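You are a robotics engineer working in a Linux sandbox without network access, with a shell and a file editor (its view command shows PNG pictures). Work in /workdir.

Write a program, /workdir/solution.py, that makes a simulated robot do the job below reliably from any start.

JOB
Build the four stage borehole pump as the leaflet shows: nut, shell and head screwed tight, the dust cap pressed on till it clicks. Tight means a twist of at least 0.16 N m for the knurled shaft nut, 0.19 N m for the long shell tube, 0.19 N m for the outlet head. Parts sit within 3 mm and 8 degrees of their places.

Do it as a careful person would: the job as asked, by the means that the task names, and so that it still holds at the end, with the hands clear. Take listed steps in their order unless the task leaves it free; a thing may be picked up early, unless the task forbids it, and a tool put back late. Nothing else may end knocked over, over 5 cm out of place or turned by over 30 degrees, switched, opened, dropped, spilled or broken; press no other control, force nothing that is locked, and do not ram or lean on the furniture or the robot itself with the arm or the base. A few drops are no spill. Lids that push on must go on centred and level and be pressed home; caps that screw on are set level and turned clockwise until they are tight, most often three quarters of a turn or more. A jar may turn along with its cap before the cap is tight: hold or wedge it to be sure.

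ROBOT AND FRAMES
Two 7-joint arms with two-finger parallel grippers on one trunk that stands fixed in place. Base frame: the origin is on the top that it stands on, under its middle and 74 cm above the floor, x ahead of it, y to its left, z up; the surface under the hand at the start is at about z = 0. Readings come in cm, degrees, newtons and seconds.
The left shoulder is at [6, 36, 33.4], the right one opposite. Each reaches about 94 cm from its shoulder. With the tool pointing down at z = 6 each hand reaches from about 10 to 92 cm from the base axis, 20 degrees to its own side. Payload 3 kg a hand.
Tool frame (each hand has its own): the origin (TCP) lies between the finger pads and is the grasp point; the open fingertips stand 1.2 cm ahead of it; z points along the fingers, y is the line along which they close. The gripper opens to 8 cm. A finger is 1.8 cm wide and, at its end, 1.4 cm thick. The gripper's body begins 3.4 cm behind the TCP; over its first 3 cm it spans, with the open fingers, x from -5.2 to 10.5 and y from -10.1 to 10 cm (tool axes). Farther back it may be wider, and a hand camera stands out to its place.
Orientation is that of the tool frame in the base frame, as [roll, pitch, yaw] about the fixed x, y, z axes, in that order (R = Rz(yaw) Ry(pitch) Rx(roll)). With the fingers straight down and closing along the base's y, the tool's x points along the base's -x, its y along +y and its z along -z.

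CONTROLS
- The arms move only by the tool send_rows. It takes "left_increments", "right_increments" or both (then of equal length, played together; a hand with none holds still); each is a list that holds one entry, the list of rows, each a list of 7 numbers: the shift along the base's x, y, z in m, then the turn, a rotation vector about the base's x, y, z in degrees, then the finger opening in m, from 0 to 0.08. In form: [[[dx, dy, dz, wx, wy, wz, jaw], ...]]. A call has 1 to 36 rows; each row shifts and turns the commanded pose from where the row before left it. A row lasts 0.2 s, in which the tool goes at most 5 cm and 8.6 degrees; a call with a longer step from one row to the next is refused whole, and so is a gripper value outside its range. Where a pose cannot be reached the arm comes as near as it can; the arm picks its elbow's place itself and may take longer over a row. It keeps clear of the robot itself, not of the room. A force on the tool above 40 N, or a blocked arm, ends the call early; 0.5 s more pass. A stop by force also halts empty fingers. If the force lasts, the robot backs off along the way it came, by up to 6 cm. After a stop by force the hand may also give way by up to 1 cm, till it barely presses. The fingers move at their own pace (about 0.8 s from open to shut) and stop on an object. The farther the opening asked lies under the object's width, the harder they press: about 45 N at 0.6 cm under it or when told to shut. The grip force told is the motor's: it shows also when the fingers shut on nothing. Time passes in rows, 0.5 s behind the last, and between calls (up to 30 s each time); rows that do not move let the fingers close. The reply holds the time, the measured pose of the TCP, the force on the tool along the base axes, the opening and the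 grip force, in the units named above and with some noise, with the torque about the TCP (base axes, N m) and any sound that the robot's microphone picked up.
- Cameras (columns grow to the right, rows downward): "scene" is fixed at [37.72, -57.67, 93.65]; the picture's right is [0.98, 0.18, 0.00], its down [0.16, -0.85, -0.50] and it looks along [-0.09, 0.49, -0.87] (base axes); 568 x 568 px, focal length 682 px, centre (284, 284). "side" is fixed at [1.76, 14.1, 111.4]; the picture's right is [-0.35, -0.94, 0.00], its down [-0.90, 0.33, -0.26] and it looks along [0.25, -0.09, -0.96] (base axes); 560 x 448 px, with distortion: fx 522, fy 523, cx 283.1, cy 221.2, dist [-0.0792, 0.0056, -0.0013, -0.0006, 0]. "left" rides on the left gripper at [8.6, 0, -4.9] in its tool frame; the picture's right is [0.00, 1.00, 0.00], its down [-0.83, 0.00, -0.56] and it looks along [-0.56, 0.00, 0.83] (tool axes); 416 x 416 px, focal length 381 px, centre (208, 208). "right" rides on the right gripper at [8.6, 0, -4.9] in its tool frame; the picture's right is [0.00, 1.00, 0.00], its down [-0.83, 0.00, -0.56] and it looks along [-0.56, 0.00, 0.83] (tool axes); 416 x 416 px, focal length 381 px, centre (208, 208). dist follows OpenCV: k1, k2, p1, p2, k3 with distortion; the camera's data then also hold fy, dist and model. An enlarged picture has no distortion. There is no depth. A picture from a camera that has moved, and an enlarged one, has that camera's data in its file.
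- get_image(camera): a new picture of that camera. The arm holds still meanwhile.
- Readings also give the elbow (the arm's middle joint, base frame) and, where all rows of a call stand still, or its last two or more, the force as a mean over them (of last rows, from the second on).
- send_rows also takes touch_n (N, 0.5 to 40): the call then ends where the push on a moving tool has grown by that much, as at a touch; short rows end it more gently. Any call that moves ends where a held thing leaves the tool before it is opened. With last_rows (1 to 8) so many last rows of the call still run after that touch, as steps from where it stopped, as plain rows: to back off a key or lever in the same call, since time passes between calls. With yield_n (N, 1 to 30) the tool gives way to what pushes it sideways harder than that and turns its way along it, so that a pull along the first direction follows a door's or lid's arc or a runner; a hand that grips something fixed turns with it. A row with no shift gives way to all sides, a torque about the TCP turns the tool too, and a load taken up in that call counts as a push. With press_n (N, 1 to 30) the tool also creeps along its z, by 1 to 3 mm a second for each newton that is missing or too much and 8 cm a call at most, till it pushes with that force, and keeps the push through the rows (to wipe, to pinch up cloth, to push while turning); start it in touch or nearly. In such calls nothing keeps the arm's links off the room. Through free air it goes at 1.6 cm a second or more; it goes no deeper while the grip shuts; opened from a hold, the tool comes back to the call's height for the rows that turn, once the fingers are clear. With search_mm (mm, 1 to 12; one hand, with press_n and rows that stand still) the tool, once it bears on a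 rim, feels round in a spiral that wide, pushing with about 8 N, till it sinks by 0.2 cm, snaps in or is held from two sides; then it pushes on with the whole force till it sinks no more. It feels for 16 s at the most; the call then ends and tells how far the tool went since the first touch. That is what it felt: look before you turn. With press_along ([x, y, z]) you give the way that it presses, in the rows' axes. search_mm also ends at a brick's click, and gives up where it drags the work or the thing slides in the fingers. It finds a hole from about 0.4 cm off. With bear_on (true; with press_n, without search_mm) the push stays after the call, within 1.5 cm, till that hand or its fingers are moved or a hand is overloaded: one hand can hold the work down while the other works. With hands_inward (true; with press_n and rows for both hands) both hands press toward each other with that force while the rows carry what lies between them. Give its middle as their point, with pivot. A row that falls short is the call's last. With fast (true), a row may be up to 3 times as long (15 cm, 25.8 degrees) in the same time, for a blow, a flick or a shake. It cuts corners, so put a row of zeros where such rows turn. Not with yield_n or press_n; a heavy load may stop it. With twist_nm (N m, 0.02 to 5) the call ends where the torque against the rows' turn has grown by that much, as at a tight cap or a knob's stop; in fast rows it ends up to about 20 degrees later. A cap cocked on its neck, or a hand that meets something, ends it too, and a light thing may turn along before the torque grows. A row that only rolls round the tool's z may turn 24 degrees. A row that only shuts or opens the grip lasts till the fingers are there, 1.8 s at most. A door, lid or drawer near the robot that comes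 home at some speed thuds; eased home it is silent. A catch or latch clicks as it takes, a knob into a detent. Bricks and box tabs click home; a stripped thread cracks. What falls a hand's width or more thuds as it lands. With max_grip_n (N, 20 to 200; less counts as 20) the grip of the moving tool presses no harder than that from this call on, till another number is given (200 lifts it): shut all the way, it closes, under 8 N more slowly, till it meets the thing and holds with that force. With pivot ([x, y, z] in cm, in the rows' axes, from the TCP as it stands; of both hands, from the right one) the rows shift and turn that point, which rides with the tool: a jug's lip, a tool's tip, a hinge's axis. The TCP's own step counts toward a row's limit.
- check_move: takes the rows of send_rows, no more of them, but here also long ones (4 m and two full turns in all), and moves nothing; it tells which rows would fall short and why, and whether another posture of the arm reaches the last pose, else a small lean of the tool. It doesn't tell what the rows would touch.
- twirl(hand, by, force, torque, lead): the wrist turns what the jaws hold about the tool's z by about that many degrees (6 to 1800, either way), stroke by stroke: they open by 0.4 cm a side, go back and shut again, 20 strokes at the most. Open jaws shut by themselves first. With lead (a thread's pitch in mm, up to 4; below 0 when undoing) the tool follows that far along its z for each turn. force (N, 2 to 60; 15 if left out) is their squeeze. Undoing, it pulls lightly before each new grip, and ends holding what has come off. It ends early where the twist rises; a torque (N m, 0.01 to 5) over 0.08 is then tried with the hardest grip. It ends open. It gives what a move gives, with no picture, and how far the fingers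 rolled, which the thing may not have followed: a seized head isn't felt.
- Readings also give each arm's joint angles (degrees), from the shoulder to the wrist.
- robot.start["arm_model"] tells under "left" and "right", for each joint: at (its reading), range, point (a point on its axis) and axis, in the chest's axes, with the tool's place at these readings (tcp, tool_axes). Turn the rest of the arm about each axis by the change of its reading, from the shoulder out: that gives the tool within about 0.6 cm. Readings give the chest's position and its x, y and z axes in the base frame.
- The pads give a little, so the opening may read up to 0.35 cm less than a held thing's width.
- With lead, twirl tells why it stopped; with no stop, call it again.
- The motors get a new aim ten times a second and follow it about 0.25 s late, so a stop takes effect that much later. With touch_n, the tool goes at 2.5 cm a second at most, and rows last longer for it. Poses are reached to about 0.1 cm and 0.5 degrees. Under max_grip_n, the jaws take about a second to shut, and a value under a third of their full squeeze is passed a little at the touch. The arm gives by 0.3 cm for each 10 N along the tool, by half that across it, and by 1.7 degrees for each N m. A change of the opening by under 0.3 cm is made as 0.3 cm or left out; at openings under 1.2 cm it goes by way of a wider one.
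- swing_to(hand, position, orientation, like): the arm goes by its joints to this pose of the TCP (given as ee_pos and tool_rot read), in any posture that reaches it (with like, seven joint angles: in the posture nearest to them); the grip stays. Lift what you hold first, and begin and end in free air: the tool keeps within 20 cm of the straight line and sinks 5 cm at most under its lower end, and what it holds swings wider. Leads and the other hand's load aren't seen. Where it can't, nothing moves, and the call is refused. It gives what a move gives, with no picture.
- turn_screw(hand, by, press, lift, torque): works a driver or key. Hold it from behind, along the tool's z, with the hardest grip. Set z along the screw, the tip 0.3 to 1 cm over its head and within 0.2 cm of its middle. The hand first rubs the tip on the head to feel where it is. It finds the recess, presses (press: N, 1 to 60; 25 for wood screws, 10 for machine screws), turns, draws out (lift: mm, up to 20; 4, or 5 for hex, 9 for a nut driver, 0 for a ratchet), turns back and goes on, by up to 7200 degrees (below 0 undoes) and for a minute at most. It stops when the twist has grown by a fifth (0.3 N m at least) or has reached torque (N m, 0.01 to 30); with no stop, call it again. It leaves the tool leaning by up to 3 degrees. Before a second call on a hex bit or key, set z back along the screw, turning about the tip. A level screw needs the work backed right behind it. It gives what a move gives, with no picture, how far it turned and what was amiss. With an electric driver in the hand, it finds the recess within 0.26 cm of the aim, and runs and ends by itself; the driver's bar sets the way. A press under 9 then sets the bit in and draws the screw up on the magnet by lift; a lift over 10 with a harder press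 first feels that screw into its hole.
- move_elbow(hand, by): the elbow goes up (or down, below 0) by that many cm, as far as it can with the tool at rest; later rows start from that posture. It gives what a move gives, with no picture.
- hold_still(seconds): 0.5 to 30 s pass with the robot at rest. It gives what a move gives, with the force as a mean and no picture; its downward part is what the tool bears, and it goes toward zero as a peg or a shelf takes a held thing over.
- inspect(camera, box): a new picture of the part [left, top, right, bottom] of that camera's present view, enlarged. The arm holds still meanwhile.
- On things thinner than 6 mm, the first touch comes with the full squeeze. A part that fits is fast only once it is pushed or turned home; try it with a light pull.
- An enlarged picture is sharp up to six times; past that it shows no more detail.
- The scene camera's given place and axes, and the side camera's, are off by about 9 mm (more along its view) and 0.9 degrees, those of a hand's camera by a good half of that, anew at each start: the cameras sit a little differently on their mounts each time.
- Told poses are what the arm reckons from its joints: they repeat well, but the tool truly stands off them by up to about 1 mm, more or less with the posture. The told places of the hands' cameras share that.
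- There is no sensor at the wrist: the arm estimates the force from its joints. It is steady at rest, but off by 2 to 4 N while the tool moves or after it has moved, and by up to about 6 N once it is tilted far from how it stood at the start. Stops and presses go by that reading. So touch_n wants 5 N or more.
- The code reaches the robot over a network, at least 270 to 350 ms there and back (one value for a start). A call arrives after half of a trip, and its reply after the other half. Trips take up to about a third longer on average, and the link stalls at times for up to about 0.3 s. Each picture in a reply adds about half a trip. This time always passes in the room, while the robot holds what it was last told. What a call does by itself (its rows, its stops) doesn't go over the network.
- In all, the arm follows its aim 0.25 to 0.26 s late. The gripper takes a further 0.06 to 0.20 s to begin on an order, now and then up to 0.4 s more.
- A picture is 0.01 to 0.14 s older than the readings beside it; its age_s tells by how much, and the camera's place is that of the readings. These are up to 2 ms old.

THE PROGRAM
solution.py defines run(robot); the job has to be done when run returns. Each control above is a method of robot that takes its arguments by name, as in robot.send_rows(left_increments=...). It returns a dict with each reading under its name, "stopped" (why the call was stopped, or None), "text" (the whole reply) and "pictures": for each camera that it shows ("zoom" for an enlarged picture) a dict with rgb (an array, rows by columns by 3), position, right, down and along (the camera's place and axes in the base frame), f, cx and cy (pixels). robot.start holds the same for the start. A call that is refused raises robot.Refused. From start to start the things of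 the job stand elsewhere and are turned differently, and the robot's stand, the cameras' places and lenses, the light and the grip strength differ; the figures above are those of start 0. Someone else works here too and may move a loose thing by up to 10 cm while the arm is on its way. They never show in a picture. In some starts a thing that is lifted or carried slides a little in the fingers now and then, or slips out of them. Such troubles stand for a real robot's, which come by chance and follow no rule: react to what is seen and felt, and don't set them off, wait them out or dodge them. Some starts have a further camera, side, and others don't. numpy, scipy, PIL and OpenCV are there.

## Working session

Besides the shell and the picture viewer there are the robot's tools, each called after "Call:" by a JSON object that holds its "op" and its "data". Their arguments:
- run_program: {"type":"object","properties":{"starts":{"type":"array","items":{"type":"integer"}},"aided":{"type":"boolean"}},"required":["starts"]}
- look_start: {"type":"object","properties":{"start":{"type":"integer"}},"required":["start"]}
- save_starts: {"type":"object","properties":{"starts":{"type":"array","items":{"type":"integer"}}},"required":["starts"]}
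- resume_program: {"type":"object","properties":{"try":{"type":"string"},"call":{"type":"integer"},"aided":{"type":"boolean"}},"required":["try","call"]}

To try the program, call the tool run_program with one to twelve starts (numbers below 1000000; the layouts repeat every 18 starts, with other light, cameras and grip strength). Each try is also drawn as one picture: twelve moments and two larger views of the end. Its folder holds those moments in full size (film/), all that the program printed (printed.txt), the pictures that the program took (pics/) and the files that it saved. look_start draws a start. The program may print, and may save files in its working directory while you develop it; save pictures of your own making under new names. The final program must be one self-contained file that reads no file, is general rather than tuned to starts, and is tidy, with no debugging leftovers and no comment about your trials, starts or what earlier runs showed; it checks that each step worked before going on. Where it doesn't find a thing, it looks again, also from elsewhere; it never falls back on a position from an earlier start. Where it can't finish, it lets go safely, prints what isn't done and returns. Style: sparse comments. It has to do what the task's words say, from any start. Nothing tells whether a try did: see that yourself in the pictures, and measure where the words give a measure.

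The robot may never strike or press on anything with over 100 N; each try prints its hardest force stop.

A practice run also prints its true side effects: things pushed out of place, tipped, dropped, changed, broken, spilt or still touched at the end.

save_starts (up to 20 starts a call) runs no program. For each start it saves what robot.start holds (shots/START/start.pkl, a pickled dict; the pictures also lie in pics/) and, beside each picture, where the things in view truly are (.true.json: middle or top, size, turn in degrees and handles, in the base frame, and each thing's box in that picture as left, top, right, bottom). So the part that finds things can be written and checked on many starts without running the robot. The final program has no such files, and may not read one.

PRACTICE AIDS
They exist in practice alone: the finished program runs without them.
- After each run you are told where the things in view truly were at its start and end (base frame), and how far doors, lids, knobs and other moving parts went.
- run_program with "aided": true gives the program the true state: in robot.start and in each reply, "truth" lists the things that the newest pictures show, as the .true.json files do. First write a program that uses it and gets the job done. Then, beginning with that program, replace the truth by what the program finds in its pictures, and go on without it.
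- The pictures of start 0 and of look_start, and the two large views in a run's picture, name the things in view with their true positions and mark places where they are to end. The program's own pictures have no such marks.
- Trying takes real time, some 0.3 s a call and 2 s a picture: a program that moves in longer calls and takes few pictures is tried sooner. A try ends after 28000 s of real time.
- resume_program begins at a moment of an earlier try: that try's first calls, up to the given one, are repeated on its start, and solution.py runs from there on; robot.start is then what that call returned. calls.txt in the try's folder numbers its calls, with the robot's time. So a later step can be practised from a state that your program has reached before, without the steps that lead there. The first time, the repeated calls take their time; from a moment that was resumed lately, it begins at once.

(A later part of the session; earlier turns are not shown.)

Call:
{"op": "run_program", "data": {"starts": [254,255,256,257,258,259,260,261,262,263,264,265]}}

```text
start 254: the program ran to its end; ended at 2198 s after 922 calls; force stops 0; side effects: none; picture: runs/068_start254/film.png
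truly, at the start (base frame, cm): strainer sleeve middle [45.0, 16.4, 1.4], turned -25.0 degrees; stage bowl middle [37.5, -15.0, 0.8], turned -173.0 degrees; stage impeller middle [48.2, 7.1, 0.9], turned -45.0 degrees; diffuser plate middle [18.1, 14.0, 0.5], turned -101.0 degrees; stage bowl middle [32.1, 13.7, 0.8], turned -161.0 degrees; stage impeller middle [44.6, -24.3, 0.9], turned 128.0 degrees; diffuser plate middle [23.9, 29.0, 0.5], turned 62.0 degrees; stage bowl middle [7.7, 19.4, 0.8], turned 169.0 degrees; stage impeller middle [48.6, -6.9, 0.9], turned 140.0 degrees; diffuser plate middle [10.8, -18.8, 0.5], turned -47.0 degrees; stage bowl middle [55.5, 27.2, 0.8], turned 91.0 degrees; stage impeller middle [44.2, -34.3, 0.9], turned 6.0 degrees; diffuser plate middle [17.1, -5.9, 0.5], turned 138.0 degrees; top bearing middle [46.3, -15.7, 0.7], turned 139.0 degrees; check valve middle [25.7, -6.4, 2.1], turned -83.0 degrees; knurled shaft nut middle [43.7, 26.2, 0.6], turned -17.0 degrees
truly, at the end (base frame, cm): strainer sleeve middle [38.5, -1.0, 4.4], turned -76.0 degrees; stage bowl middle [38.5, -1.0, 7.6], turned -152.0 degrees; stage impeller middle [38.5, -1.0, 8.2], turned -30.0 degrees; diffuser plate middle [38.5, -1.0, 8.7], turned -82.0 degrees; stage bowl middle [38.5, -1.0, 14.1], turned 165.0 degrees; stage impeller middle [38.5, -1.0, 10.4], turned 92.0 degrees; diffuser plate middle [38.5, -1.0, 10.8], turned 65.0 degrees; stage impeller middle [38.5, -1.0, 14.7], turned 150.0 degrees; diffuser plate middle [38.6, -1.0, 13.0], turned -87.0 degrees; stage bowl middle [38.5, -1.0, 9.8], turned -10.0 degrees; stage impeller middle [38.5, -1.0, 12.6], turned 32.0 degrees; diffuser plate middle [38.5, -1.0, 15.2], turned -152.0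 degrees; top bearing middle [38.5, -1.0, 16.2], turned 100.0 degrees; check valve middle [38.5, -1.0, 21.4], turned -43.0 degrees; knurled shaft nut middle [38.5, -1.0, 17.7], turned -73.0 degrees; long shell tube middle [38.5, -1.0, 12.6], turned 25.0 degrees
The sleeve is not where it was seen.
The tube has to be reversed.
Heard: snap.
The pump is built.

start 255: the program ran to its end; ended at 1665 s after 749 calls; force stops 0; side effects: none; picture: runs/068_start255/film.png
truly, at the start (base frame, cm): strainer sleeve middle [26.3, -15.2, 1.4], turned 5.0 degrees; stage bowl middle [30.9, 21.6, 0.8], turned 139.0 degrees; stage impeller middle [26.9, -39.5, 0.9], turned 67.0 degrees; diffuser plate middle [48.5, -10.9, 0.5], turned -79.0 degrees; stage bowl middle [32.6, 39.1, 0.8], turned 134.0 degrees; stage impeller middle [19.8, -25.9, 0.9], turned -148.0 degrees; diffuser plate middle [43.9, 26.0, 0.5], turned 12.0 degrees; stage bowl middle [10.8, 15.7, 0.8], turned 129.0 degrees; stage impeller middle [18.1, -13.1, 0.9], turned 121.0 degrees; diffuser plate middle [47.7, -19.3, 0.5], turned 177.0 degrees; stage bowl middle [28.3, 9.3, 0.8], turned 47.0 degrees; stage impeller middle [42.4, -38.4, 0.9], turned 116.0 degrees; diffuser plate middle [26.8, -28.9, 0.5], turned 4.0 degrees; top bearing middle [23.7, -3.9, 0.7], turned -6.0 degrees; check valve middle [38.5, -26.2, 2.1], turned -168.0 degrees; knurled shaft nut middle [16.6, 9.2, 0.6], turned -165.0 degrees
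truly, at the end (base frame, cm): strainer sleeve middle [38.5, -6.0, 4.4], turned -68.0 degrees; stage bowl middle [38.5, -6.0, 11.9], turned 108.0 degrees; stage impeller middle [38.5, -6.0, 14.7], turned 89.0 degrees; diffuser plate middle [38.5, -6.0, 15.2], turned -90.0 degrees; stage bowl middle [38.5, -6.0, 9.8], turned -77.0 degrees; stage impeller middle [38.5, -6.0, 12.6], turned 90.0 degrees; diffuser plate middle [38.5, -6.0, 13.0], turned -88.0 degrees; stage bowl middle [38.5, -6.0, 14.1], turned 179.0 degrees; stage impeller middle [38.5, -6.0, 10.4], turned 153.0 degrees; diffuser plate middle [38.5, -6.0, 10.8], turned -83.0 degrees; stage bowl middle [38.5, -6.0, 7.6], turned 26.0 degrees; stage impeller middle [38.5, -6.0, 8.2], turned 150.0 degrees; diffuser plate middle [38.5, -6.0, 8.7], turned 24.0 degrees; top bearing middle [38.5, -6.0, 16.2], turned -36.0 degrees; check valve middle [38.6, -6.0, 21.4], turned 172.0 degrees; knurled shaft nut middle [38.5, -6.0, 17.7], turned 136.0 degrees
Heard: snap.
Trying again: the left hand fell short.
Heard: pop.
Trying again: the cap sticks on the pump.
Heard: snap.
The pump is built.

start 256: the program ran to its end; ended at 1621 s after 735 calls; force stops 0; side effects: none; picture: runs/068_start256/film.png
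truly, at the start (base frame, cm): strainer sleeve middle [24.3, -14.4, 1.4], turned 74.0 degrees; stage bowl middle [19.7, -2.1, 0.8], turned -76.0 degrees; stage impeller middle [30.3, 9.8, 0.9], turned 166.0 degrees; diffuser plate middle [21.1, 19.4, 0.5], turned -175.0 degrees; stage bowl middle [49.6, 38.2, 0.8], turned 164.0 degrees; stage impeller middle [11.8, -11.7, 0.9], turned -63.0 degrees; diffuser plate middle [38.3, 25.6, 0.5], turned 81.0 degrees; stage bowl middle [40.2, 35.3, 0.8], turned 7.0 degrees; stage impeller middle [38.2, -30.8, 0.9], turned -141.0 degrees; diffuser plate middle [46.1, -32.6, 0.5], turned 145.0 degrees; stage bowl middle [48.4, -10.9, 0.8], turned 174.0 degrees; stage impeller middle [39.5, -20.5, 0.9], turned 44.0 degrees; diffuser plate middle [49.0, -22.5, 0.5], turned -165.0 degrees; top bearing middle [28.5, -45.9, 0.7], turned -2.0 degrees; check valve middle [19.4, -26.1, 2.1], turned -53.0 degrees; knurled shaft nut middle [24.3, 8.7, 0.6], turned 175.0 degrees
truly, at the end (base frame, cm): strainer sleeve middle [38.5, -1.0, 4.4], turned 7.0 degrees; stage bowl middle [38.5, -1.0, 7.6], turned -106.0 degrees; stage impeller middle [38.5, -1.0, 8.2], turned 150.0 degrees; diffuser plate middle [38.5, -1.0, 10.8], turned -166.0 degrees; stage bowl middle [38.5, -1.0, 11.9], turned 94.0 degrees; stage impeller middle [38.5, -1.0, 14.7], turned -91.0 degrees; diffuser plate middle [38.5, -1.0, 13.0], turned 36.0 degrees; stage bowl middle [38.5, -1.0, 9.8], turned -29.0 degrees; stage impeller middle [38.5, -1.0, 12.6], turned -92.0 degrees; diffuser plate middle [38.5, -1.0, 8.7], turned -175.0 degrees; stage bowl middle [38.5, -1.0, 14.1], turned -176.0 degrees; stage impeller middle [38.5, -1.0, 10.4], turned 91.0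 degrees; diffuser plate middle [38.5, -1.0, 15.2], turned 145.0 degrees; top bearing middle [38.5, -1.0, 16.2], turned 62.0 degrees; check valve middle [38.5, -0.9, 21.4], turned -133.0 degrees; knurled shaft nut middle [38.5, -1.0, 17.7], turned 138.0 degrees
Something is in the way to the bowl.
The bowl is not where it was seen.
Heard: snap.
The pump is built.

start 257: the program ran to its end; ended at 2172 s after 903 calls; force stops 0; side effects: none; picture: runs/068_start257/film.png
truly, at the start (base frame, cm): strainer sleeve middle [47.1, 12.7, 1.4], turned -50.0 degrees; stage bowl middle [54.6, 43.5, 0.8], turned 147.0 degrees; stage impeller middle [10.7, 24.8, 0.9], turned 9.0 degrees; diffuser plate middle [36.6, 30.8, 0.5], turned 59.0 degrees; stage bowl middle [21.1, 19.7, 0.8], turned -93.0 degrees; stage impeller middle [40.4, -15.1, 0.9], turned -32.0 degrees; diffuser plate middle [23.8, 39.4, 0.5], turned -135.0 degrees; stage bowl middle [19.3, 31.5, 0.8], turned 8.0 degrees; stage impeller middle [8.7, 12.0, 0.9], turned 3.0 degrees; diffuser plate middle [29.7, 20.3, 0.5], turned 109.0 degrees; stage bowl middle [45.1, 27.4, 0.8], turned -133.0 degrees; stage impeller middle [28.5, -3.3, 0.9], turned 43.0 degrees; diffuser plate middle [20.9, -10.0, 0.5], turned 111.0 degrees; top bearing middle [40.4, -7.1, 0.7], turned 4.0 degrees; check valve middle [44.2, -24.6, 2.1], turned -16.0 degrees; knurled shaft nut middle [39.5, -1.1, 0.6], turned 35.0 degrees
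truly, at the end (base frame, cm): strainer sleeve middle [38.5, 14.0, 4.4], turned -54.0 degrees; stage bowl middle [38.5, 14.0, 9.8], turned 78.0 degrees; stage impeller middle [38.5, 14.0, 14.7], turned 30.0 degrees; diffuser plate middle [38.5, 14.0, 10.8], turned -103.0 degrees; stage bowl middle [38.5, 14.0, 7.6], turned -84.0 degrees; stage impeller middle [38.5, 14.0, 10.4], turned -28.0 degrees; diffuser plate middle [38.5, 14.0, 13.0], turned -14.0 degrees; stage bowl middle [38.5, 14.0, 11.9], turned 59.0 degrees; stage impeller middle [38.5, 14.0, 12.6], turned 31.0 degrees; diffuser plate middle [38.5, 14.0, 15.2], turned 111.0 degrees; stage bowl middle [38.5, 14.0, 14.1], turned -162.0 degrees; stage impeller middle [38.5, 14.0, 8.2], turned 90.0 degrees; diffuser plate middle [38.5, 14.0, 8.7], turned 110.0 degrees; top bearing middle [38.5, 14.0, 16.2], turned 20.0 degrees; check valve middle [38.4, 14.0, 21.4], turned 14.0 degrees; knurled shaft nut middle [38.5, 14.0, 17.7], turned 45.0 degrees
The tube has to be reversed.
Heard: snap.
The pump is built.

start 258: the program ran to its end; ended at 1591 s after 692 calls; force stops 0; side effects: none; picture: runs/068_start258/film.png
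truly, at the start (base frame, cm): strainer sleeve middle [19.6, 15.4, 1.4], turned -31.0 degrees; stage bowl middle [48.3, 21.7, 0.8], turned 163.0 degrees; stage impeller middle [16.3, -44.2, 0.9], turned -37.0 degrees; diffuser plate middle [18.6, 24.7, 0.5], turned -157.0 degrees; stage bowl middle [43.2, 6.3, 0.8], turned 166.0 degrees; stage impeller middle [32.1, -46.9, 0.9], turned 1.0 degrees; diffuser plate middle [45.9, 14.1, 0.5], turned 96.0 degrees; stage bowl middle [30.4, 14.0, 0.8], turned 166.0 degrees; stage impeller middle [11.4, -20.4, 0.9], turned -97.0 degrees; diffuser plate middle [34.4, -23.6, 0.5], turned -11.0 degrees; stage bowl middle [38.5, 26.2, 0.8], turned -139.0 degrees; stage impeller middle [51.7, -35.8, 0.9], turned 18.0 degrees; diffuser plate middle [25.9, -10.6, 0.5], turned 25.0 degrees; top bearing middle [17.9, -16.8, 0.7], turned 87.0 degrees; check valve middle [47.3, -29.8, 2.1], turned 4.0 degrees; knurled shaft nut middle [47.4, -3.8, 0.6], turned -72.0 degrees
truly, at the end (base frame, cm): strainer sleeve middle [38.5, -6.0, 4.4], turned -38.0 degrees; stage bowl middle [38.5, -6.0, 14.1], turned 153.0 degrees; stage impeller middle [38.5, -6.0, 14.7], turned 30.0 degrees; diffuser plate middle [38.5, -6.0, 10.8], turned -137.0 degrees; stage bowl middle [38.5, -6.0, 9.8], turned 136.0 degrees; stage impeller middle [38.5, -6.0, 10.4], turned 90.0 degrees; diffuser plate middle [38.5, -6.1, 8.7], turned 26.0 degrees; stage bowl middle [38.5, -6.0, 7.6], turned 147.0 degrees; stage impeller middle [38.5, -6.0, 12.6], turned 87.0 degrees; diffuser plate middle [38.6, -6.0, 15.2], turned -1.0 degrees; stage bowl middle [38.6, -6.0, 11.9], turned 162.0 degrees; stage impeller middle [38.5, -6.0, 8.2], turned 30.0 degrees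; diffuser plate middle [38.5, -6.0, 13.0], turned -45.0 degrees; top bearing middle [38.5, -6.0, 16.2], turned 127.0 degrees; check valve middle [38.5, -6.0, 21.4], turned 24.0 degrees; knurled shaft nut middle [38.5, -6.0, 17.7], turned -82.0 degrees
Heard: snap.
The pump is built.

start 259: the program ran to its end; ended at 2441 s after 1103 calls; force stops 0; side effects: none; picture: runs/068_start259/film.png
truly, at the start (base frame, cm): strainer sleeve middle [20.0, 26.9, 1.4], turned 31.0 degrees; stage bowl middle [28.4, 7.5, 0.8], turned -152.0 degrees; stage impeller middle [36.0, 3.9, 0.9], turned 130.0 degrees; diffuser plate middle [22.1, 18.3, 0.5], turned 79.0 degrees; stage bowl middle [29.8, 32.0, 0.8], turned 11.0 degrees; stage impeller middle [35.2, -3.4, 0.9], turned -7.0 degrees; diffuser plate middle [25.1, 51.9, 0.5], turned -3.0 degrees; stage bowl middle [28.2, 41.2, 0.8], turned -126.0 degrees; stage impeller middle [22.0, -1.0, 0.9], turned 50.0 degrees; diffuser plate middle [26.2, -19.9, 0.5], turned 88.0 degrees; stage bowl middle [33.4, 24.1, 0.8], turned 16.0 degrees; stage impeller middle [28.6, -4.5, 0.9], turned 161.0 degrees; diffuser plate middle [45.7, -17.0, 0.5], turned -161.0 degrees; top bearing middle [13.3, 13.0, 0.7], turned -130.0 degrees; check valve middle [12.1, 2.1, 2.1], turned 36.0 degrees; knurled shaft nut middle [49.9, 38.6, 0.6], turned 140.0 degrees
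truly, at the end (base frame, cm): strainer sleeve middle [38.5, 13.9, 4.4], turned 60.0 degrees; stage bowl middle [38.5, 14.0, 11.9], turned -102.0 degrees; stage impeller middle [38.5, 14.0, 12.6], turned 150.0 degrees; diffuser plate middle [38.5, 14.0, 10.8], turned 109.0 degrees; stage bowl middle [38.5, 14.0, 7.6], turned -19.0 degrees; stage impeller middle [38.5, 14.0, 8.2], turned 31.0 degrees; diffuser plate middle [38.5, 14.0, 8.7], turned -65.0 degrees; stage bowl middle [38.5, 14.0, 9.8], turned 175.0 degrees; stage impeller middle [38.5, 14.0, 10.4], turned 90.0 degrees; diffuser plate middle [38.5, 14.0, 13.0], turned 105.0 degrees; stage bowl middle [38.5, 14.0, 14.1], turned -14.0 degrees; stage impeller middle [38.5, 14.0, 14.7], turned 151.0 degrees; diffuser plate middle [38.5, 14.0, 15.2], turned -162.0 degrees; top bearing middle [38.5, 14.0, 16.2], turned -99.0 degrees; check valve middle [38.5, 13.9, 21.4], turned 66.0 degrees; knurled shaft nut middle [38.5, 14.0, 17.7], turned 91.0 degrees
The nut is not where it was seen.
The nut is not where it was seen.
The nut is not where it was seen.
Heard: snap.
The pump is built.

start 260: the program ran to its end; ended at 2097 s after 873 calls; force stops 0; side effects: none; picture: runs/068_start260/film.png
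truly, at the start (base frame, cm): strainer sleeve middle [25.5, 6.7, 1.4], turned 22.0 degrees; stage bowl middle [29.7, 15.6, 0.8], turned 132.0 degrees; stage impeller middle [18.1, 1.9, 0.9], turned -166.0 degrees; diffuser plate middle [9.2, 8.8, 0.5], turned 44.0 degrees; stage bowl middle [26.7, 26.4, 0.8], turned -106.0 degrees; stage impeller middle [44.9, -28.6, 0.9], turned -132.0 degrees; diffuser plate middle [49.2, 7.3, 0.5], turned 176.0 degrees; stage bowl middle [41.8, 35.4, 0.8], turned -172.0 degrees; stage impeller middle [40.8, -5.5, 0.9], turned -151.0 degrees; diffuser plate middle [33.6, -24.5, 0.5], turned 74.0 degrees; stage bowl middle [38.7, 16.7, 0.8], turned -166.0 degrees; stage impeller middle [25.0, -1.3, 0.9], turned -152.0 degrees; diffuser plate middle [21.0, -14.3, 0.5], turned -173.0 degrees; top bearing middle [22.2, -28.9, 0.7], turned 47.0 degrees; check valve middle [48.9, -9.1, 2.1], turned 10.0 degrees; knurled shaft nut middle [43.9, 26.2, 0.6], turned 25.0 degrees
truly, at the end (base frame, cm): strainer sleeve middle [38.5, 4.0, 4.4], turned -1.0 degrees; stage bowl middle [38.5, 4.0, 7.6], turned 132.0 degrees; stage impeller middle [38.5, 4.0, 8.2], turned 148.0 degrees; diffuser plate middle [38.5, 3.9, 13.0], turned 124.0 degrees; stage bowl middle [38.5, 3.9, 14.1], turned -136.0 degrees; stage impeller middle [38.5, 4.0, 12.6], turned -150.0 degrees; diffuser plate middle [38.5, 4.0, 15.2], turned 156.0 degrees; stage bowl middle [38.5, 4.0, 9.8], turned 9.0 degrees; stage impeller middle [38.5, 4.0, 14.7], turned -150.0 degrees; diffuser plate middle [38.5, 4.0, 8.7], turned 134.0 degrees; stage bowl middle [38.5, 3.9, 11.9], turned -136.0 degrees; stage impeller middle [38.5, 4.0, 10.4], turned -148.0 degrees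; diffuser plate middle [38.5, 4.0, 10.8], turned 147.0 degrees; top bearing middle [38.5, 4.0, 16.2], turned 107.0 degrees; check valve middle [38.5, 4.0, 21.4], turned 12.0 degrees; knurled shaft nut middle [38.5, 4.0, 17.7], turned -1.0 degrees
The tube has to be reversed.
Heard: snap.
The pump is built.

start 261: the program ran to its end; ended at 2160 s after 852 calls; force stops 0; side effects: none; picture: runs/068_start261/film.png
truly, at the start (base frame, cm): strainer sleeve middle [8.7, 17.5, 1.4], turned -60.0 degrees; stage bowl middle [17.5, 8.7, 0.8], turned 126.0 degrees; stage impeller middle [30.0, -10.5, 0.9], turned 28.0 degrees; diffuser plate middle [26.5, 47.4, 0.5], turned 165.0 degrees; stage bowl middle [29.2, 32.9, 0.8], turned -11.0 degrees; stage impeller middle [50.9, -26.7, 0.9], turned -158.0 degrees; diffuser plate middle [37.2, 25.4, 0.5], turned -149.0 degrees; stage bowl middle [19.1, 28.3, 0.8], turned -95.0 degrees; stage impeller middle [21.7, -20.8, 0.9], turned -143.0 degrees; diffuser plate middle [47.3, 8.2, 0.5], turned -166.0 degrees; stage bowl middle [40.0, 38.4, 0.8], turned -2.0 degrees; stage impeller middle [27.2, -1.3, 0.9], turned 170.0 degrees; diffuser plate middle [32.5, -21.0, 0.5], turned -75.0 degrees; top bearing middle [39.2, -6.8, 0.7], turned 70.0 degrees; check valve middle [49.9, -5.6, 2.1], turned -156.0 degrees; knurled shaft nut middle [40.2, 14.2, 0.6], turned -30.0 degrees
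truly, at the end (base frame, cm): strainer sleeve middle [38.5, 4.0, 4.4], turned 0.0 degrees; stage bowl middle [38.5, 4.0, 11.9], turned 157.0 degrees; stage impeller middle [38.5, 4.0, 12.6], turned 29.0 degrees; diffuser plate middle [38.5, 4.0, 10.8], turned 106.0 degrees; stage bowl middle [38.5, 4.0, 9.8], turned -40.0 degrees; stage impeller middle [38.5, 4.0, 8.2], turned -149.0 degrees; diffuser plate middle [38.5, 4.0, 13.0], turned -147.0 degrees; stage bowl middle [38.5, 3.9, 14.1], turned -143.0 degrees; stage impeller middle [38.5, 4.0, 14.7], turned -91.0 degrees; diffuser plate middle [38.5, 4.0, 15.2], turned 176.0 degrees; stage bowl middle [38.5, 4.0, 7.6], turned 168.0 degrees; stage impeller middle [38.5, 4.0, 10.4], turned -153.0 degrees; diffuser plate middle [38.5, 4.0, 8.7], turned -45.0 degrees; top bearing middle [38.5, 4.0, 16.2], turned 84.0 degrees; check valve middle [38.4, 4.0, 21.4], turned -146.0 degrees; knurled shaft nut middle [38.5, 4.0, 17.7], turned -40.0 degrees
The tube has to be reversed.
The tube is not where it was seen.
Heard: snap.
The pump is built.

start 262: the program ran to its end; ended at 2587 s after 1080 calls; force stops 0; side effects: none; picture: runs/068_start262/film.png
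truly, at the start (base frame, cm): strainer sleeve middle [22.2, -5.0, 1.4], turned -96.0 degrees; stage bowl middle [26.1, 16.7, 0.8], turned -167.0 degrees; stage impeller middle [31.1, -5.2, 0.9], turned 171.0 degrees; diffuser plate middle [14.4, -0.9, 0.5], turned 170.0 degrees; stage bowl middle [51.4, 37.5, 0.8], turned -67.0 degrees; stage impeller middle [35.6, -15.8, 0.9], turned -119.0 degrees; diffuser plate middle [27.5, 41.3, 0.5], turned -113.0 degrees; stage bowl middle [18.4, 27.7, 0.8], turned -127.0 degrees; stage impeller middle [16.8, -24.2, 0.9], turned 62.0 degrees; diffuser plate middle [47.5, -11.5, 0.5], turned -175.0 degrees; stage bowl middle [43.7, 13.4, 0.8], turned -134.0 degrees; stage impeller middle [35.8, -36.4, 0.9], turned -105.0 degrees; diffuser plate middle [27.7, -14.1, 0.5], turned 151.0 degrees; top bearing middle [13.7, -14.4, 0.7], turned 152.0 degrees; check valve middle [47.7, 5.3, 2.1], turned -45.0 degrees; knurled shaft nut middle [37.8, -5.3, 0.6], turned -173.0 degrees
truly, at the end (base frame, cm): strainer sleeve middle [38.5, 4.0, 4.4], turned -143.0 degrees; stage bowl middle [38.5, 4.0, 7.6], turned -157.0 degrees; stage impeller middle [38.5, 4.0, 8.2], turned 150.0 degrees; diffuser plate middle [38.5, 4.0, 13.0], turned 165.0 degrees; stage bowl middle [38.5, 4.0, 9.8], turned -136.0 degrees; stage impeller middle [38.5, 4.0, 10.4], turned -88.0 degrees; diffuser plate middle [38.5, 4.0, 10.8], turned -162.0 degrees; stage bowl middle [38.5, 4.0, 11.9], turned -135.0 degrees; stage impeller middle [38.5, 4.0, 14.7], turned 92.0 degrees; diffuser plate middle [38.4, 4.0, 15.2], turned 156.0 degrees; stage bowl middle [38.5, 4.0, 14.1], turned -162.0 degrees; stage impeller middle [38.5, 4.0, 12.6], turned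 -147.0 degrees; diffuser plate middle [38.5, 4.0, 8.7], turned -178.0 degrees; top bearing middle [38.5, 4.0, 16.2], turned -116.0 degrees; check valve middle [38.5, 4.0, 21.4], turned -54.0 degrees; knurled shaft nut middle [38.5, 4.0, 17.7], turned -118.0 degrees
Something is in the way to the sleeve.
The sleeve is not where it was seen.
The diffuser is not where it was seen.
Heard: thud.
The diffuser slipped out on the way.
The tube is not where it was seen.
The head did not stay in the fingers.
The tube has to be reversed.
Heard: snap.
The pump is built.

start 263: the program ran to its end; ended at 2708 s after 958 calls; force stops 0; side effects: none; picture: runs/068_start263/film.png
truly, at the start (base frame, cm): strainer sleeve middle [12.1, 0.9, 1.4], turned -6.0 degrees; stage bowl middle [8.0, 16.7, 0.8], turned -70.0 degrees; stage impeller middle [19.4, -25.8, 0.9], turned 95.0 degrees; diffuser plate middle [44.2, 27.1, 0.5], turned -165.0 degrees; stage bowl middle [21.6, 10.3, 0.8], turned -24.0 degrees; stage impeller middle [23.0, -11.6, 0.9], turned 46.0 degrees; diffuser plate middle [36.1, 33.8, 0.5], turned 50.0 degrees; stage bowl middle [18.0, 21.7, 0.8], turned 94.0 degrees; stage impeller middle [29.0, -19.3, 0.9], turned 37.0 degrees; diffuser plate middle [9.4, -16.2, 0.5], turned 173.0 degrees; stage bowl middle [34.6, 12.7, 0.8], turned 43.0 degrees; stage impeller middle [49.1, 13.7, 0.9], turned 167.0 degrees; diffuser plate middle [32.8, -42.4, 0.5], turned 13.0 degrees; top bearing middle [48.2, 3.5, 0.7], turned -63.0 degrees; check valve middle [55.3, -33.9, 2.1], turned -29.0 degrees; knurled shaft nut middle [25.0, -0.4, 0.6], turned 93.0 degrees
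truly, at the end (base frame, cm): strainer sleeve middle [38.5, -6.0, 4.4], turned -13.0 degrees; stage bowl middle [38.5, -6.1, 14.1], turned -9.0 degrees; stage impeller middle [38.5, -6.0, 14.7], turned 150.0 degrees; diffuser plate middle [38.5, -6.0, 10.8], turned 144.0 degrees; stage bowl middle [38.5, -6.0, 11.9], turned 36.0 degrees; stage impeller middle [38.5, -6.0, 10.4], turned 90.0 degrees; diffuser plate middle [38.5, -6.0, 13.0], turned -17.0 degrees; stage bowl middle [38.5, -6.1, 9.8], turned 84.0 degrees; stage impeller middle [38.5, -6.0, 12.6], turned 30.0 degrees; diffuser plate middle [38.5, -6.1, 15.2], turned 104.0 degrees; stage bowl middle [38.5, -6.0, 7.6], turned 13.0 degrees; stage impeller middle [38.5, -6.0, 8.2], turned 150.0 degrees; diffuser plate middle [38.5, -6.0, 8.7], turned 63.0 degrees; top bearing middle [38.5, -6.0, 16.2], turned -66.0 degrees; check valve middle [38.5, -5.9, 21.4], turned 21.0 degrees; knurled shaft nut middle [38.5, -6.0, 17.7], turned 83.0 degrees
The impeller did not stay in the fingers.
Something is in the way to the nut.
The tube is not where it was seen.
The tube has to be reversed.
The tube is not where it was seen.
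Heard: snap.
The pump is built.

start 264: the program ran to its end; ended at 2157 s after 910 calls; force stops 0; side effects: none; picture: runs/068_start264/film.png
truly, at the start (base frame, cm): strainer sleeve middle [15.6, 12.0, 1.4], turned 138.0 degrees; stage bowl middle [13.9, -4.1, 0.8], turned 14.0 degrees; stage impeller middle [49.4, 4.6, 0.9], turned 57.0 degrees; diffuser plate middle [23.0, 45.1, 0.5], turned -48.0 degrees; stage bowl middle [46.0, 51.6, 0.8], turned 179.0 degrees; stage impeller middle [24.1, -13.5, 0.9], turned 170.0 degrees; diffuser plate middle [48.0, 17.2, 0.5], turned -167.0 degrees; stage bowl middle [19.4, 24.0, 0.8], turned 173.0 degrees; stage impeller middle [41.8, -14.3, 0.9], turned -170.0 degrees; diffuser plate middle [10.4, -15.2, 0.5], turned -21.0 degrees; stage bowl middle [32.2, 40.4, 0.8], turned 87.0 degrees; stage impeller middle [21.6, 2.1, 0.9], turned 52.0 degrees; diffuser plate middle [32.8, -14.3, 0.5], turned -28.0 degrees; top bearing middle [32.0, 19.6, 0.7], turned 56.0 degrees; check valve middle [23.6, -20.8, 2.1], turned 56.0 degrees; knurled shaft nut middle [38.4, 26.5, 0.6], turned -106.0 degrees
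truly, at the end (base frame, cm): strainer sleeve middle [38.5, 8.9, 4.4], turned 158.0 degrees; stage bowl middle [38.5, 8.9, 11.9], turned 26.0 degrees; stage impeller middle [38.5, 9.0, 14.7], turned 90.0 degrees; diffuser plate middle [38.5, 9.0, 10.8], turned -116.0 degrees; stage bowl middle [38.5, 9.0, 9.8], turned 120.0 degrees; stage impeller middle [38.5, 9.0, 8.2], turned -152.0 degrees; diffuser plate middle [38.5, 8.9, 15.2], turned -175.0 degrees; stage bowl middle [38.5, 8.9, 14.1], turned 155.0 degrees; stage impeller middle [38.5, 9.0, 10.4], turned -150.0 degrees; diffuser plate middle [38.5, 8.9, 13.0], turned -49.0 degrees; stage bowl middle [38.5, 9.0, 7.6], turned 37.0 degrees; stage impeller middle [38.5, 9.0, 12.6], turned 92.0 degrees; diffuser plate middle [38.5, 9.0, 8.7], turned -7.0 degrees; top bearing middle [38.5, 8.9, 16.2], turned 37.0 degrees; check valve middle [38.4, 9.0, 21.4], turned -64.0 degrees; knurled shaft nut middle [38.5, 9.0, 17.7], turned -122.0 degrees
The tube has to be reversed.
Heard: snap.
The pump is built.

start 265: the program ran to its end; ended at 2160 s after 872 calls; force stops 0; side effects: none; picture: runs/068_start265/film.png
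truly, at the start (base frame, cm): strainer sleeve middle [38.0, -19.7, 1.4], turned 71.0 degrees; stage bowl middle [27.9, -13.7, 0.8], turned 156.0 degrees; stage impeller middle [49.0, -7.5, 0.9], turned -118.0 degrees; diffuser plate middle [26.4, 13.2, 0.5], turned -178.0 degrees; stage bowl middle [47.2, 15.6, 0.8], turned 28.0 degrees; stage impeller middle [24.9, -36.3, 0.9], turned 9.0 degrees; diffuser plate middle [35.3, 15.9, 0.5], turned 170.0 degrees; stage bowl middle [27.5, 26.6, 0.8], turned 36.0 degrees; stage impeller middle [20.5, -16.8, 0.9], turned -92.0 degrees; diffuser plate middle [28.5, -24.9, 0.5], turned 55.0 degrees; stage bowl middle [28.6, -2.3, 0.8], turned 91.0 degrees; stage impeller middle [20.4, -45.8, 0.9], turned 132.0 degrees; diffuser plate middle [32.6, -37.3, 0.5], turned -71.0 degrees; top bearing middle [27.2, 4.8, 0.7], turned -154.0 degrees; check valve middle [11.4, -11.5, 2.1], turned 140.0 degrees; knurled shaft nut middle [49.4, 6.8, 0.6], turned -33.0 degrees
truly, at the end (base frame, cm): strainer sleeve middle [38.5, -6.0, 4.4], turned -177.0 degrees; stage bowl middle [38.5, -6.0, 7.6], turned 156.0 degrees; stage impeller middle [38.5, -6.0, 14.7], turned -150.0 degrees; diffuser plate middle [38.5, -6.0, 15.2], turned 89.0 degrees; stage bowl middle [38.6, -6.0, 11.9], turned -61.0 degrees; stage impeller middle [38.5, -6.0, 12.6], turned 32.0 degrees; diffuser plate middle [38.5, -6.0, 8.7], turned 140.0 degrees; stage bowl middle [38.5, -6.0, 9.8], turned 45.0 degrees; stage impeller middle [38.5, -6.0, 8.2], turned -30.0 degrees; diffuser plate middle [38.5, -6.0, 13.0], turned 66.0 degrees; stage bowl middle [38.5, -6.0, 14.1], turned 81.0 degrees; stage impeller middle [38.5, -6.0, 10.4], turned -150.0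 degrees; diffuser plate middle [38.5, -6.0, 10.8], turned -37.0 degrees; top bearing middle [38.5, -6.0, 16.2], turned 178.0 degrees; check valve middle [38.5, -6.0, 21.4], turned -169.0 degrees; knurled shaft nut middle [38.5, -6.0, 17.7], turned -73.0 degrees
The tube has to be reversed.
Trying again: no clear way for the left arm.
Heard: snap.
The pump is built.
```

```bash
cd /workdir && cat /tmp/ends.py; python3 /tmp/ends.py 068; tail -45 runs/068_start255/calls.txt | awk '{printf "%s %s %s | ", $1,$2,$4} END{print ""}'; ls runs/068_start255/pics | tail -14
```

```text
from PIL import Image, ImageDraw
import glob,sys
W=300
ds=sorted(glob.glob(f'/workdir/runs/{sys.argv[1]}_start*'))
sheet=Image.new('RGB',(W*4,W*3))
for i,d in enumerate(ds):
    fs=sorted(glob.glob(f'{d}/pics/*_zoom.png'), key=lambda f:int(f.split('/')[-1].split('_')[0]))
    im=Image.open(fs[-1]).convert('RGB').resize((W,W))
    ImageDraw.Draw(im).text((5,5),f'{d[-3:]} {fs[-1].split("/")[-1]}',fill=(255,255,0))
    sheet.paste(im,((i%4)*W,(i//4)*W))
sheet.save('/tmp/ends.png')
705 1589.1 hold_still | 706 1589.5 get_image | 707 1593.6 swing_to | 708 1596.0 send_rows | 709 1597.4 hold_still | 710 1597.7 get_image | 711 1600.5 send_rows | 712 1602.8 send_rows | 713 1604.1 send_rows | 714 1605.9 send_rows | 715 1607.5 send_rows | 716 1608.7 send_rows | 717 1610.1 hold_still | 718 1610.5 inspect | 719 1611.1 check_move | 720 1614.5 send_rows | 721 1616.2 send_rows | 722 1617.2 send_rows | 723 1618.3 send_rows | 724 1619.3 send_rows | 725 1621.3 send_rows | 726 1622.7 send_rows | 727 1624.6 send_rows | 728 1627.5 swing_to | 729 1629.0 send_rows | 730 1630.4 hold_still | 731 1630.7 get_image | 732 1632.4 send_rows | 733 1633.5 send_rows | 734 1634.5 send_rows | 735 1635.6 send_rows | 736 1638.4 send_rows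 | 737 1640.9 send_rows | 738 1643.3 send_rows | 739 1645.8 send_rows | 740 1647.6 send_rows | 741 1648.8 send_rows | 742 1650.3 send_rows | 743 1651.7 hold_still | 744 1652.0 inspect | 745 1654.9 swing_to | 746 1656.3 hold_still | 747 1656.7 inspect | 748 1663.4 swing_to | 749 1664.9 send_rows | 
758_zoom.json
758_zoom.png
766_left.json
766_left.png
770_left.json
770_left.png
778_zoom.json
778_zoom.png
791_left.json
791_left.png
805_zoom.json
805_zoom.png
808_zoom.json
808_zoom.png
```

View /tmp/ends.png

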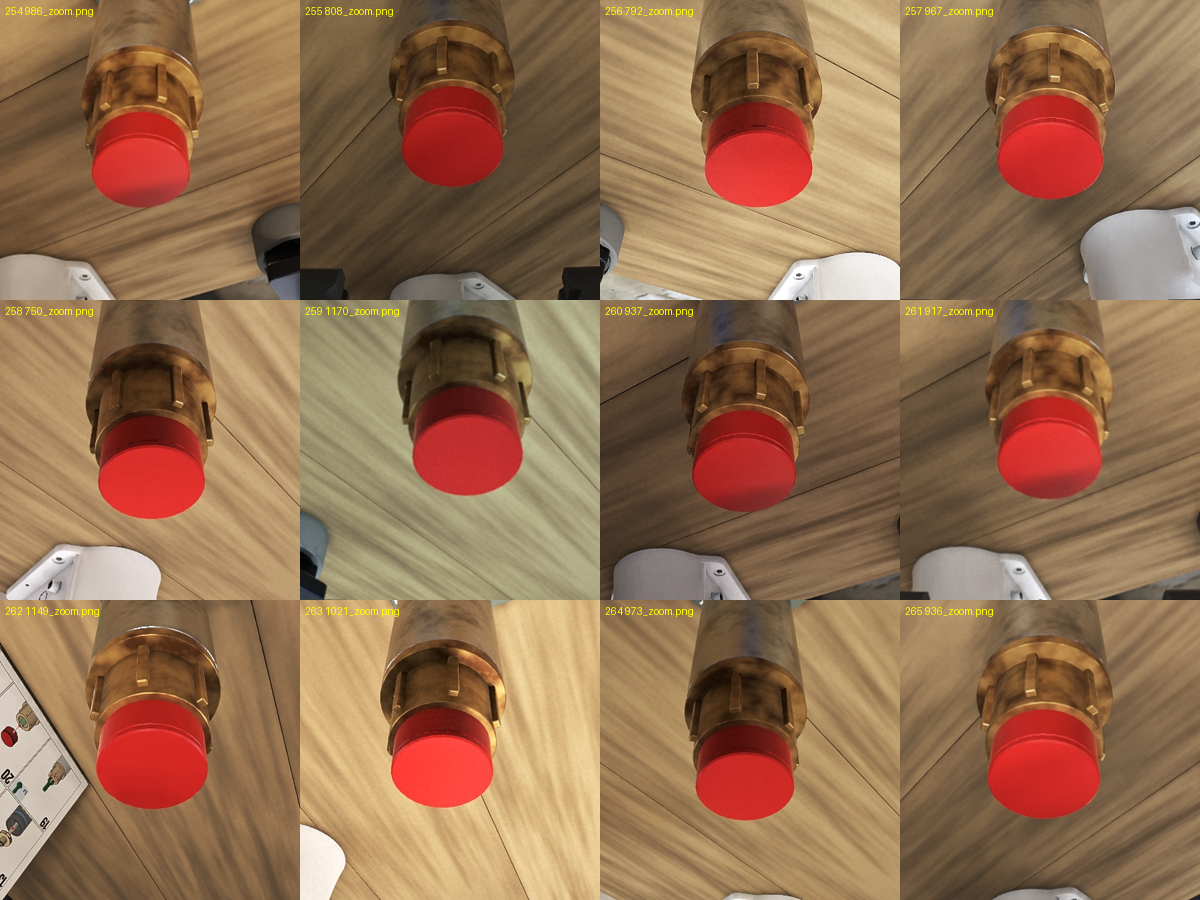

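```bash
cd /workdir && ls runs/068_start255 runs/068_start255/film | head -40; sed -n '660,704p' runs/068_start255/calls.txt | awk '{printf "%s %s %s | ", $1,$2,$4} END{print ""}'; ls runs/068_start255/pics | grep png | tail -16 | tr '\n' ' '
```

```text
runs/068_start255:
calls.txt
film
film.png
pics
printed.txt
solution.py

runs/068_start255/film:
00_0s.png
01_38s.png
02_91s.png
03_150s.png
04_237s.png
05_334s.png
06_521s.png
07_716s.png
08_881s.png
09_1108s.png
10_1473s.png
11_1665s.png
660 1511.7 hold_still | 661 1512.0 inspect | 662 1512.5 check_move | 663 1515.9 send_rows | 664 1517.6 send_rows | 665 1518.9 send_rows | 666 1520.3 send_rows | 667 1522.2 send_rows | 668 1524.5 swing_to | 669 1525.9 send_rows | 670 1527.2 hold_still | 671 1527.6 get_image | 672 1529.2 send_rows | 673 1531.9 send_rows | 674 1534.3 send_rows | 675 1536.8 send_rows | 676 1538.4 send_rows | 677 1539.7 send_rows | 678 1541.2 send_rows | 679 1542.9 send_rows | 680 1544.3 hold_still | 681 1544.6 inspect | 682 1547.4 swing_to | 683 1548.8 hold_still | 684 1549.1 inspect | 685 1553.3 send_rows | 686 1555.5 swing_to | 687 1556.5 send_rows | 688 1559.6 send_rows | 689 1561.0 send_rows | 690 1562.4 send_rows | 691 1563.7 send_rows | 692 1564.9 send_rows | 693 1566.8 swing_to | 694 1568.2 hold_still | 695 1568.6 inspect | 696 1571.4 swing_to | 697 1572.8 hold_still | 698 1573.0 inspect | 699 1577.1 send_rows | 700 1579.4 swing_to | 701 1580.5 send_rows | 702 1583.6 send_rows | 703 1585.5 send_rows | 704 1587.8 send_rows | 
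691_zoom.png 705_left.png 712_zoom.png 715_zoom.png 720_zoom.png 730_left.png 740_zoom.png 743_zoom.png 755_zoom.png 758_zoom.png 766_left.png 770_left.png 778_zoom.png 791_left.png 805_zoom.png 808_zoom.png 
```

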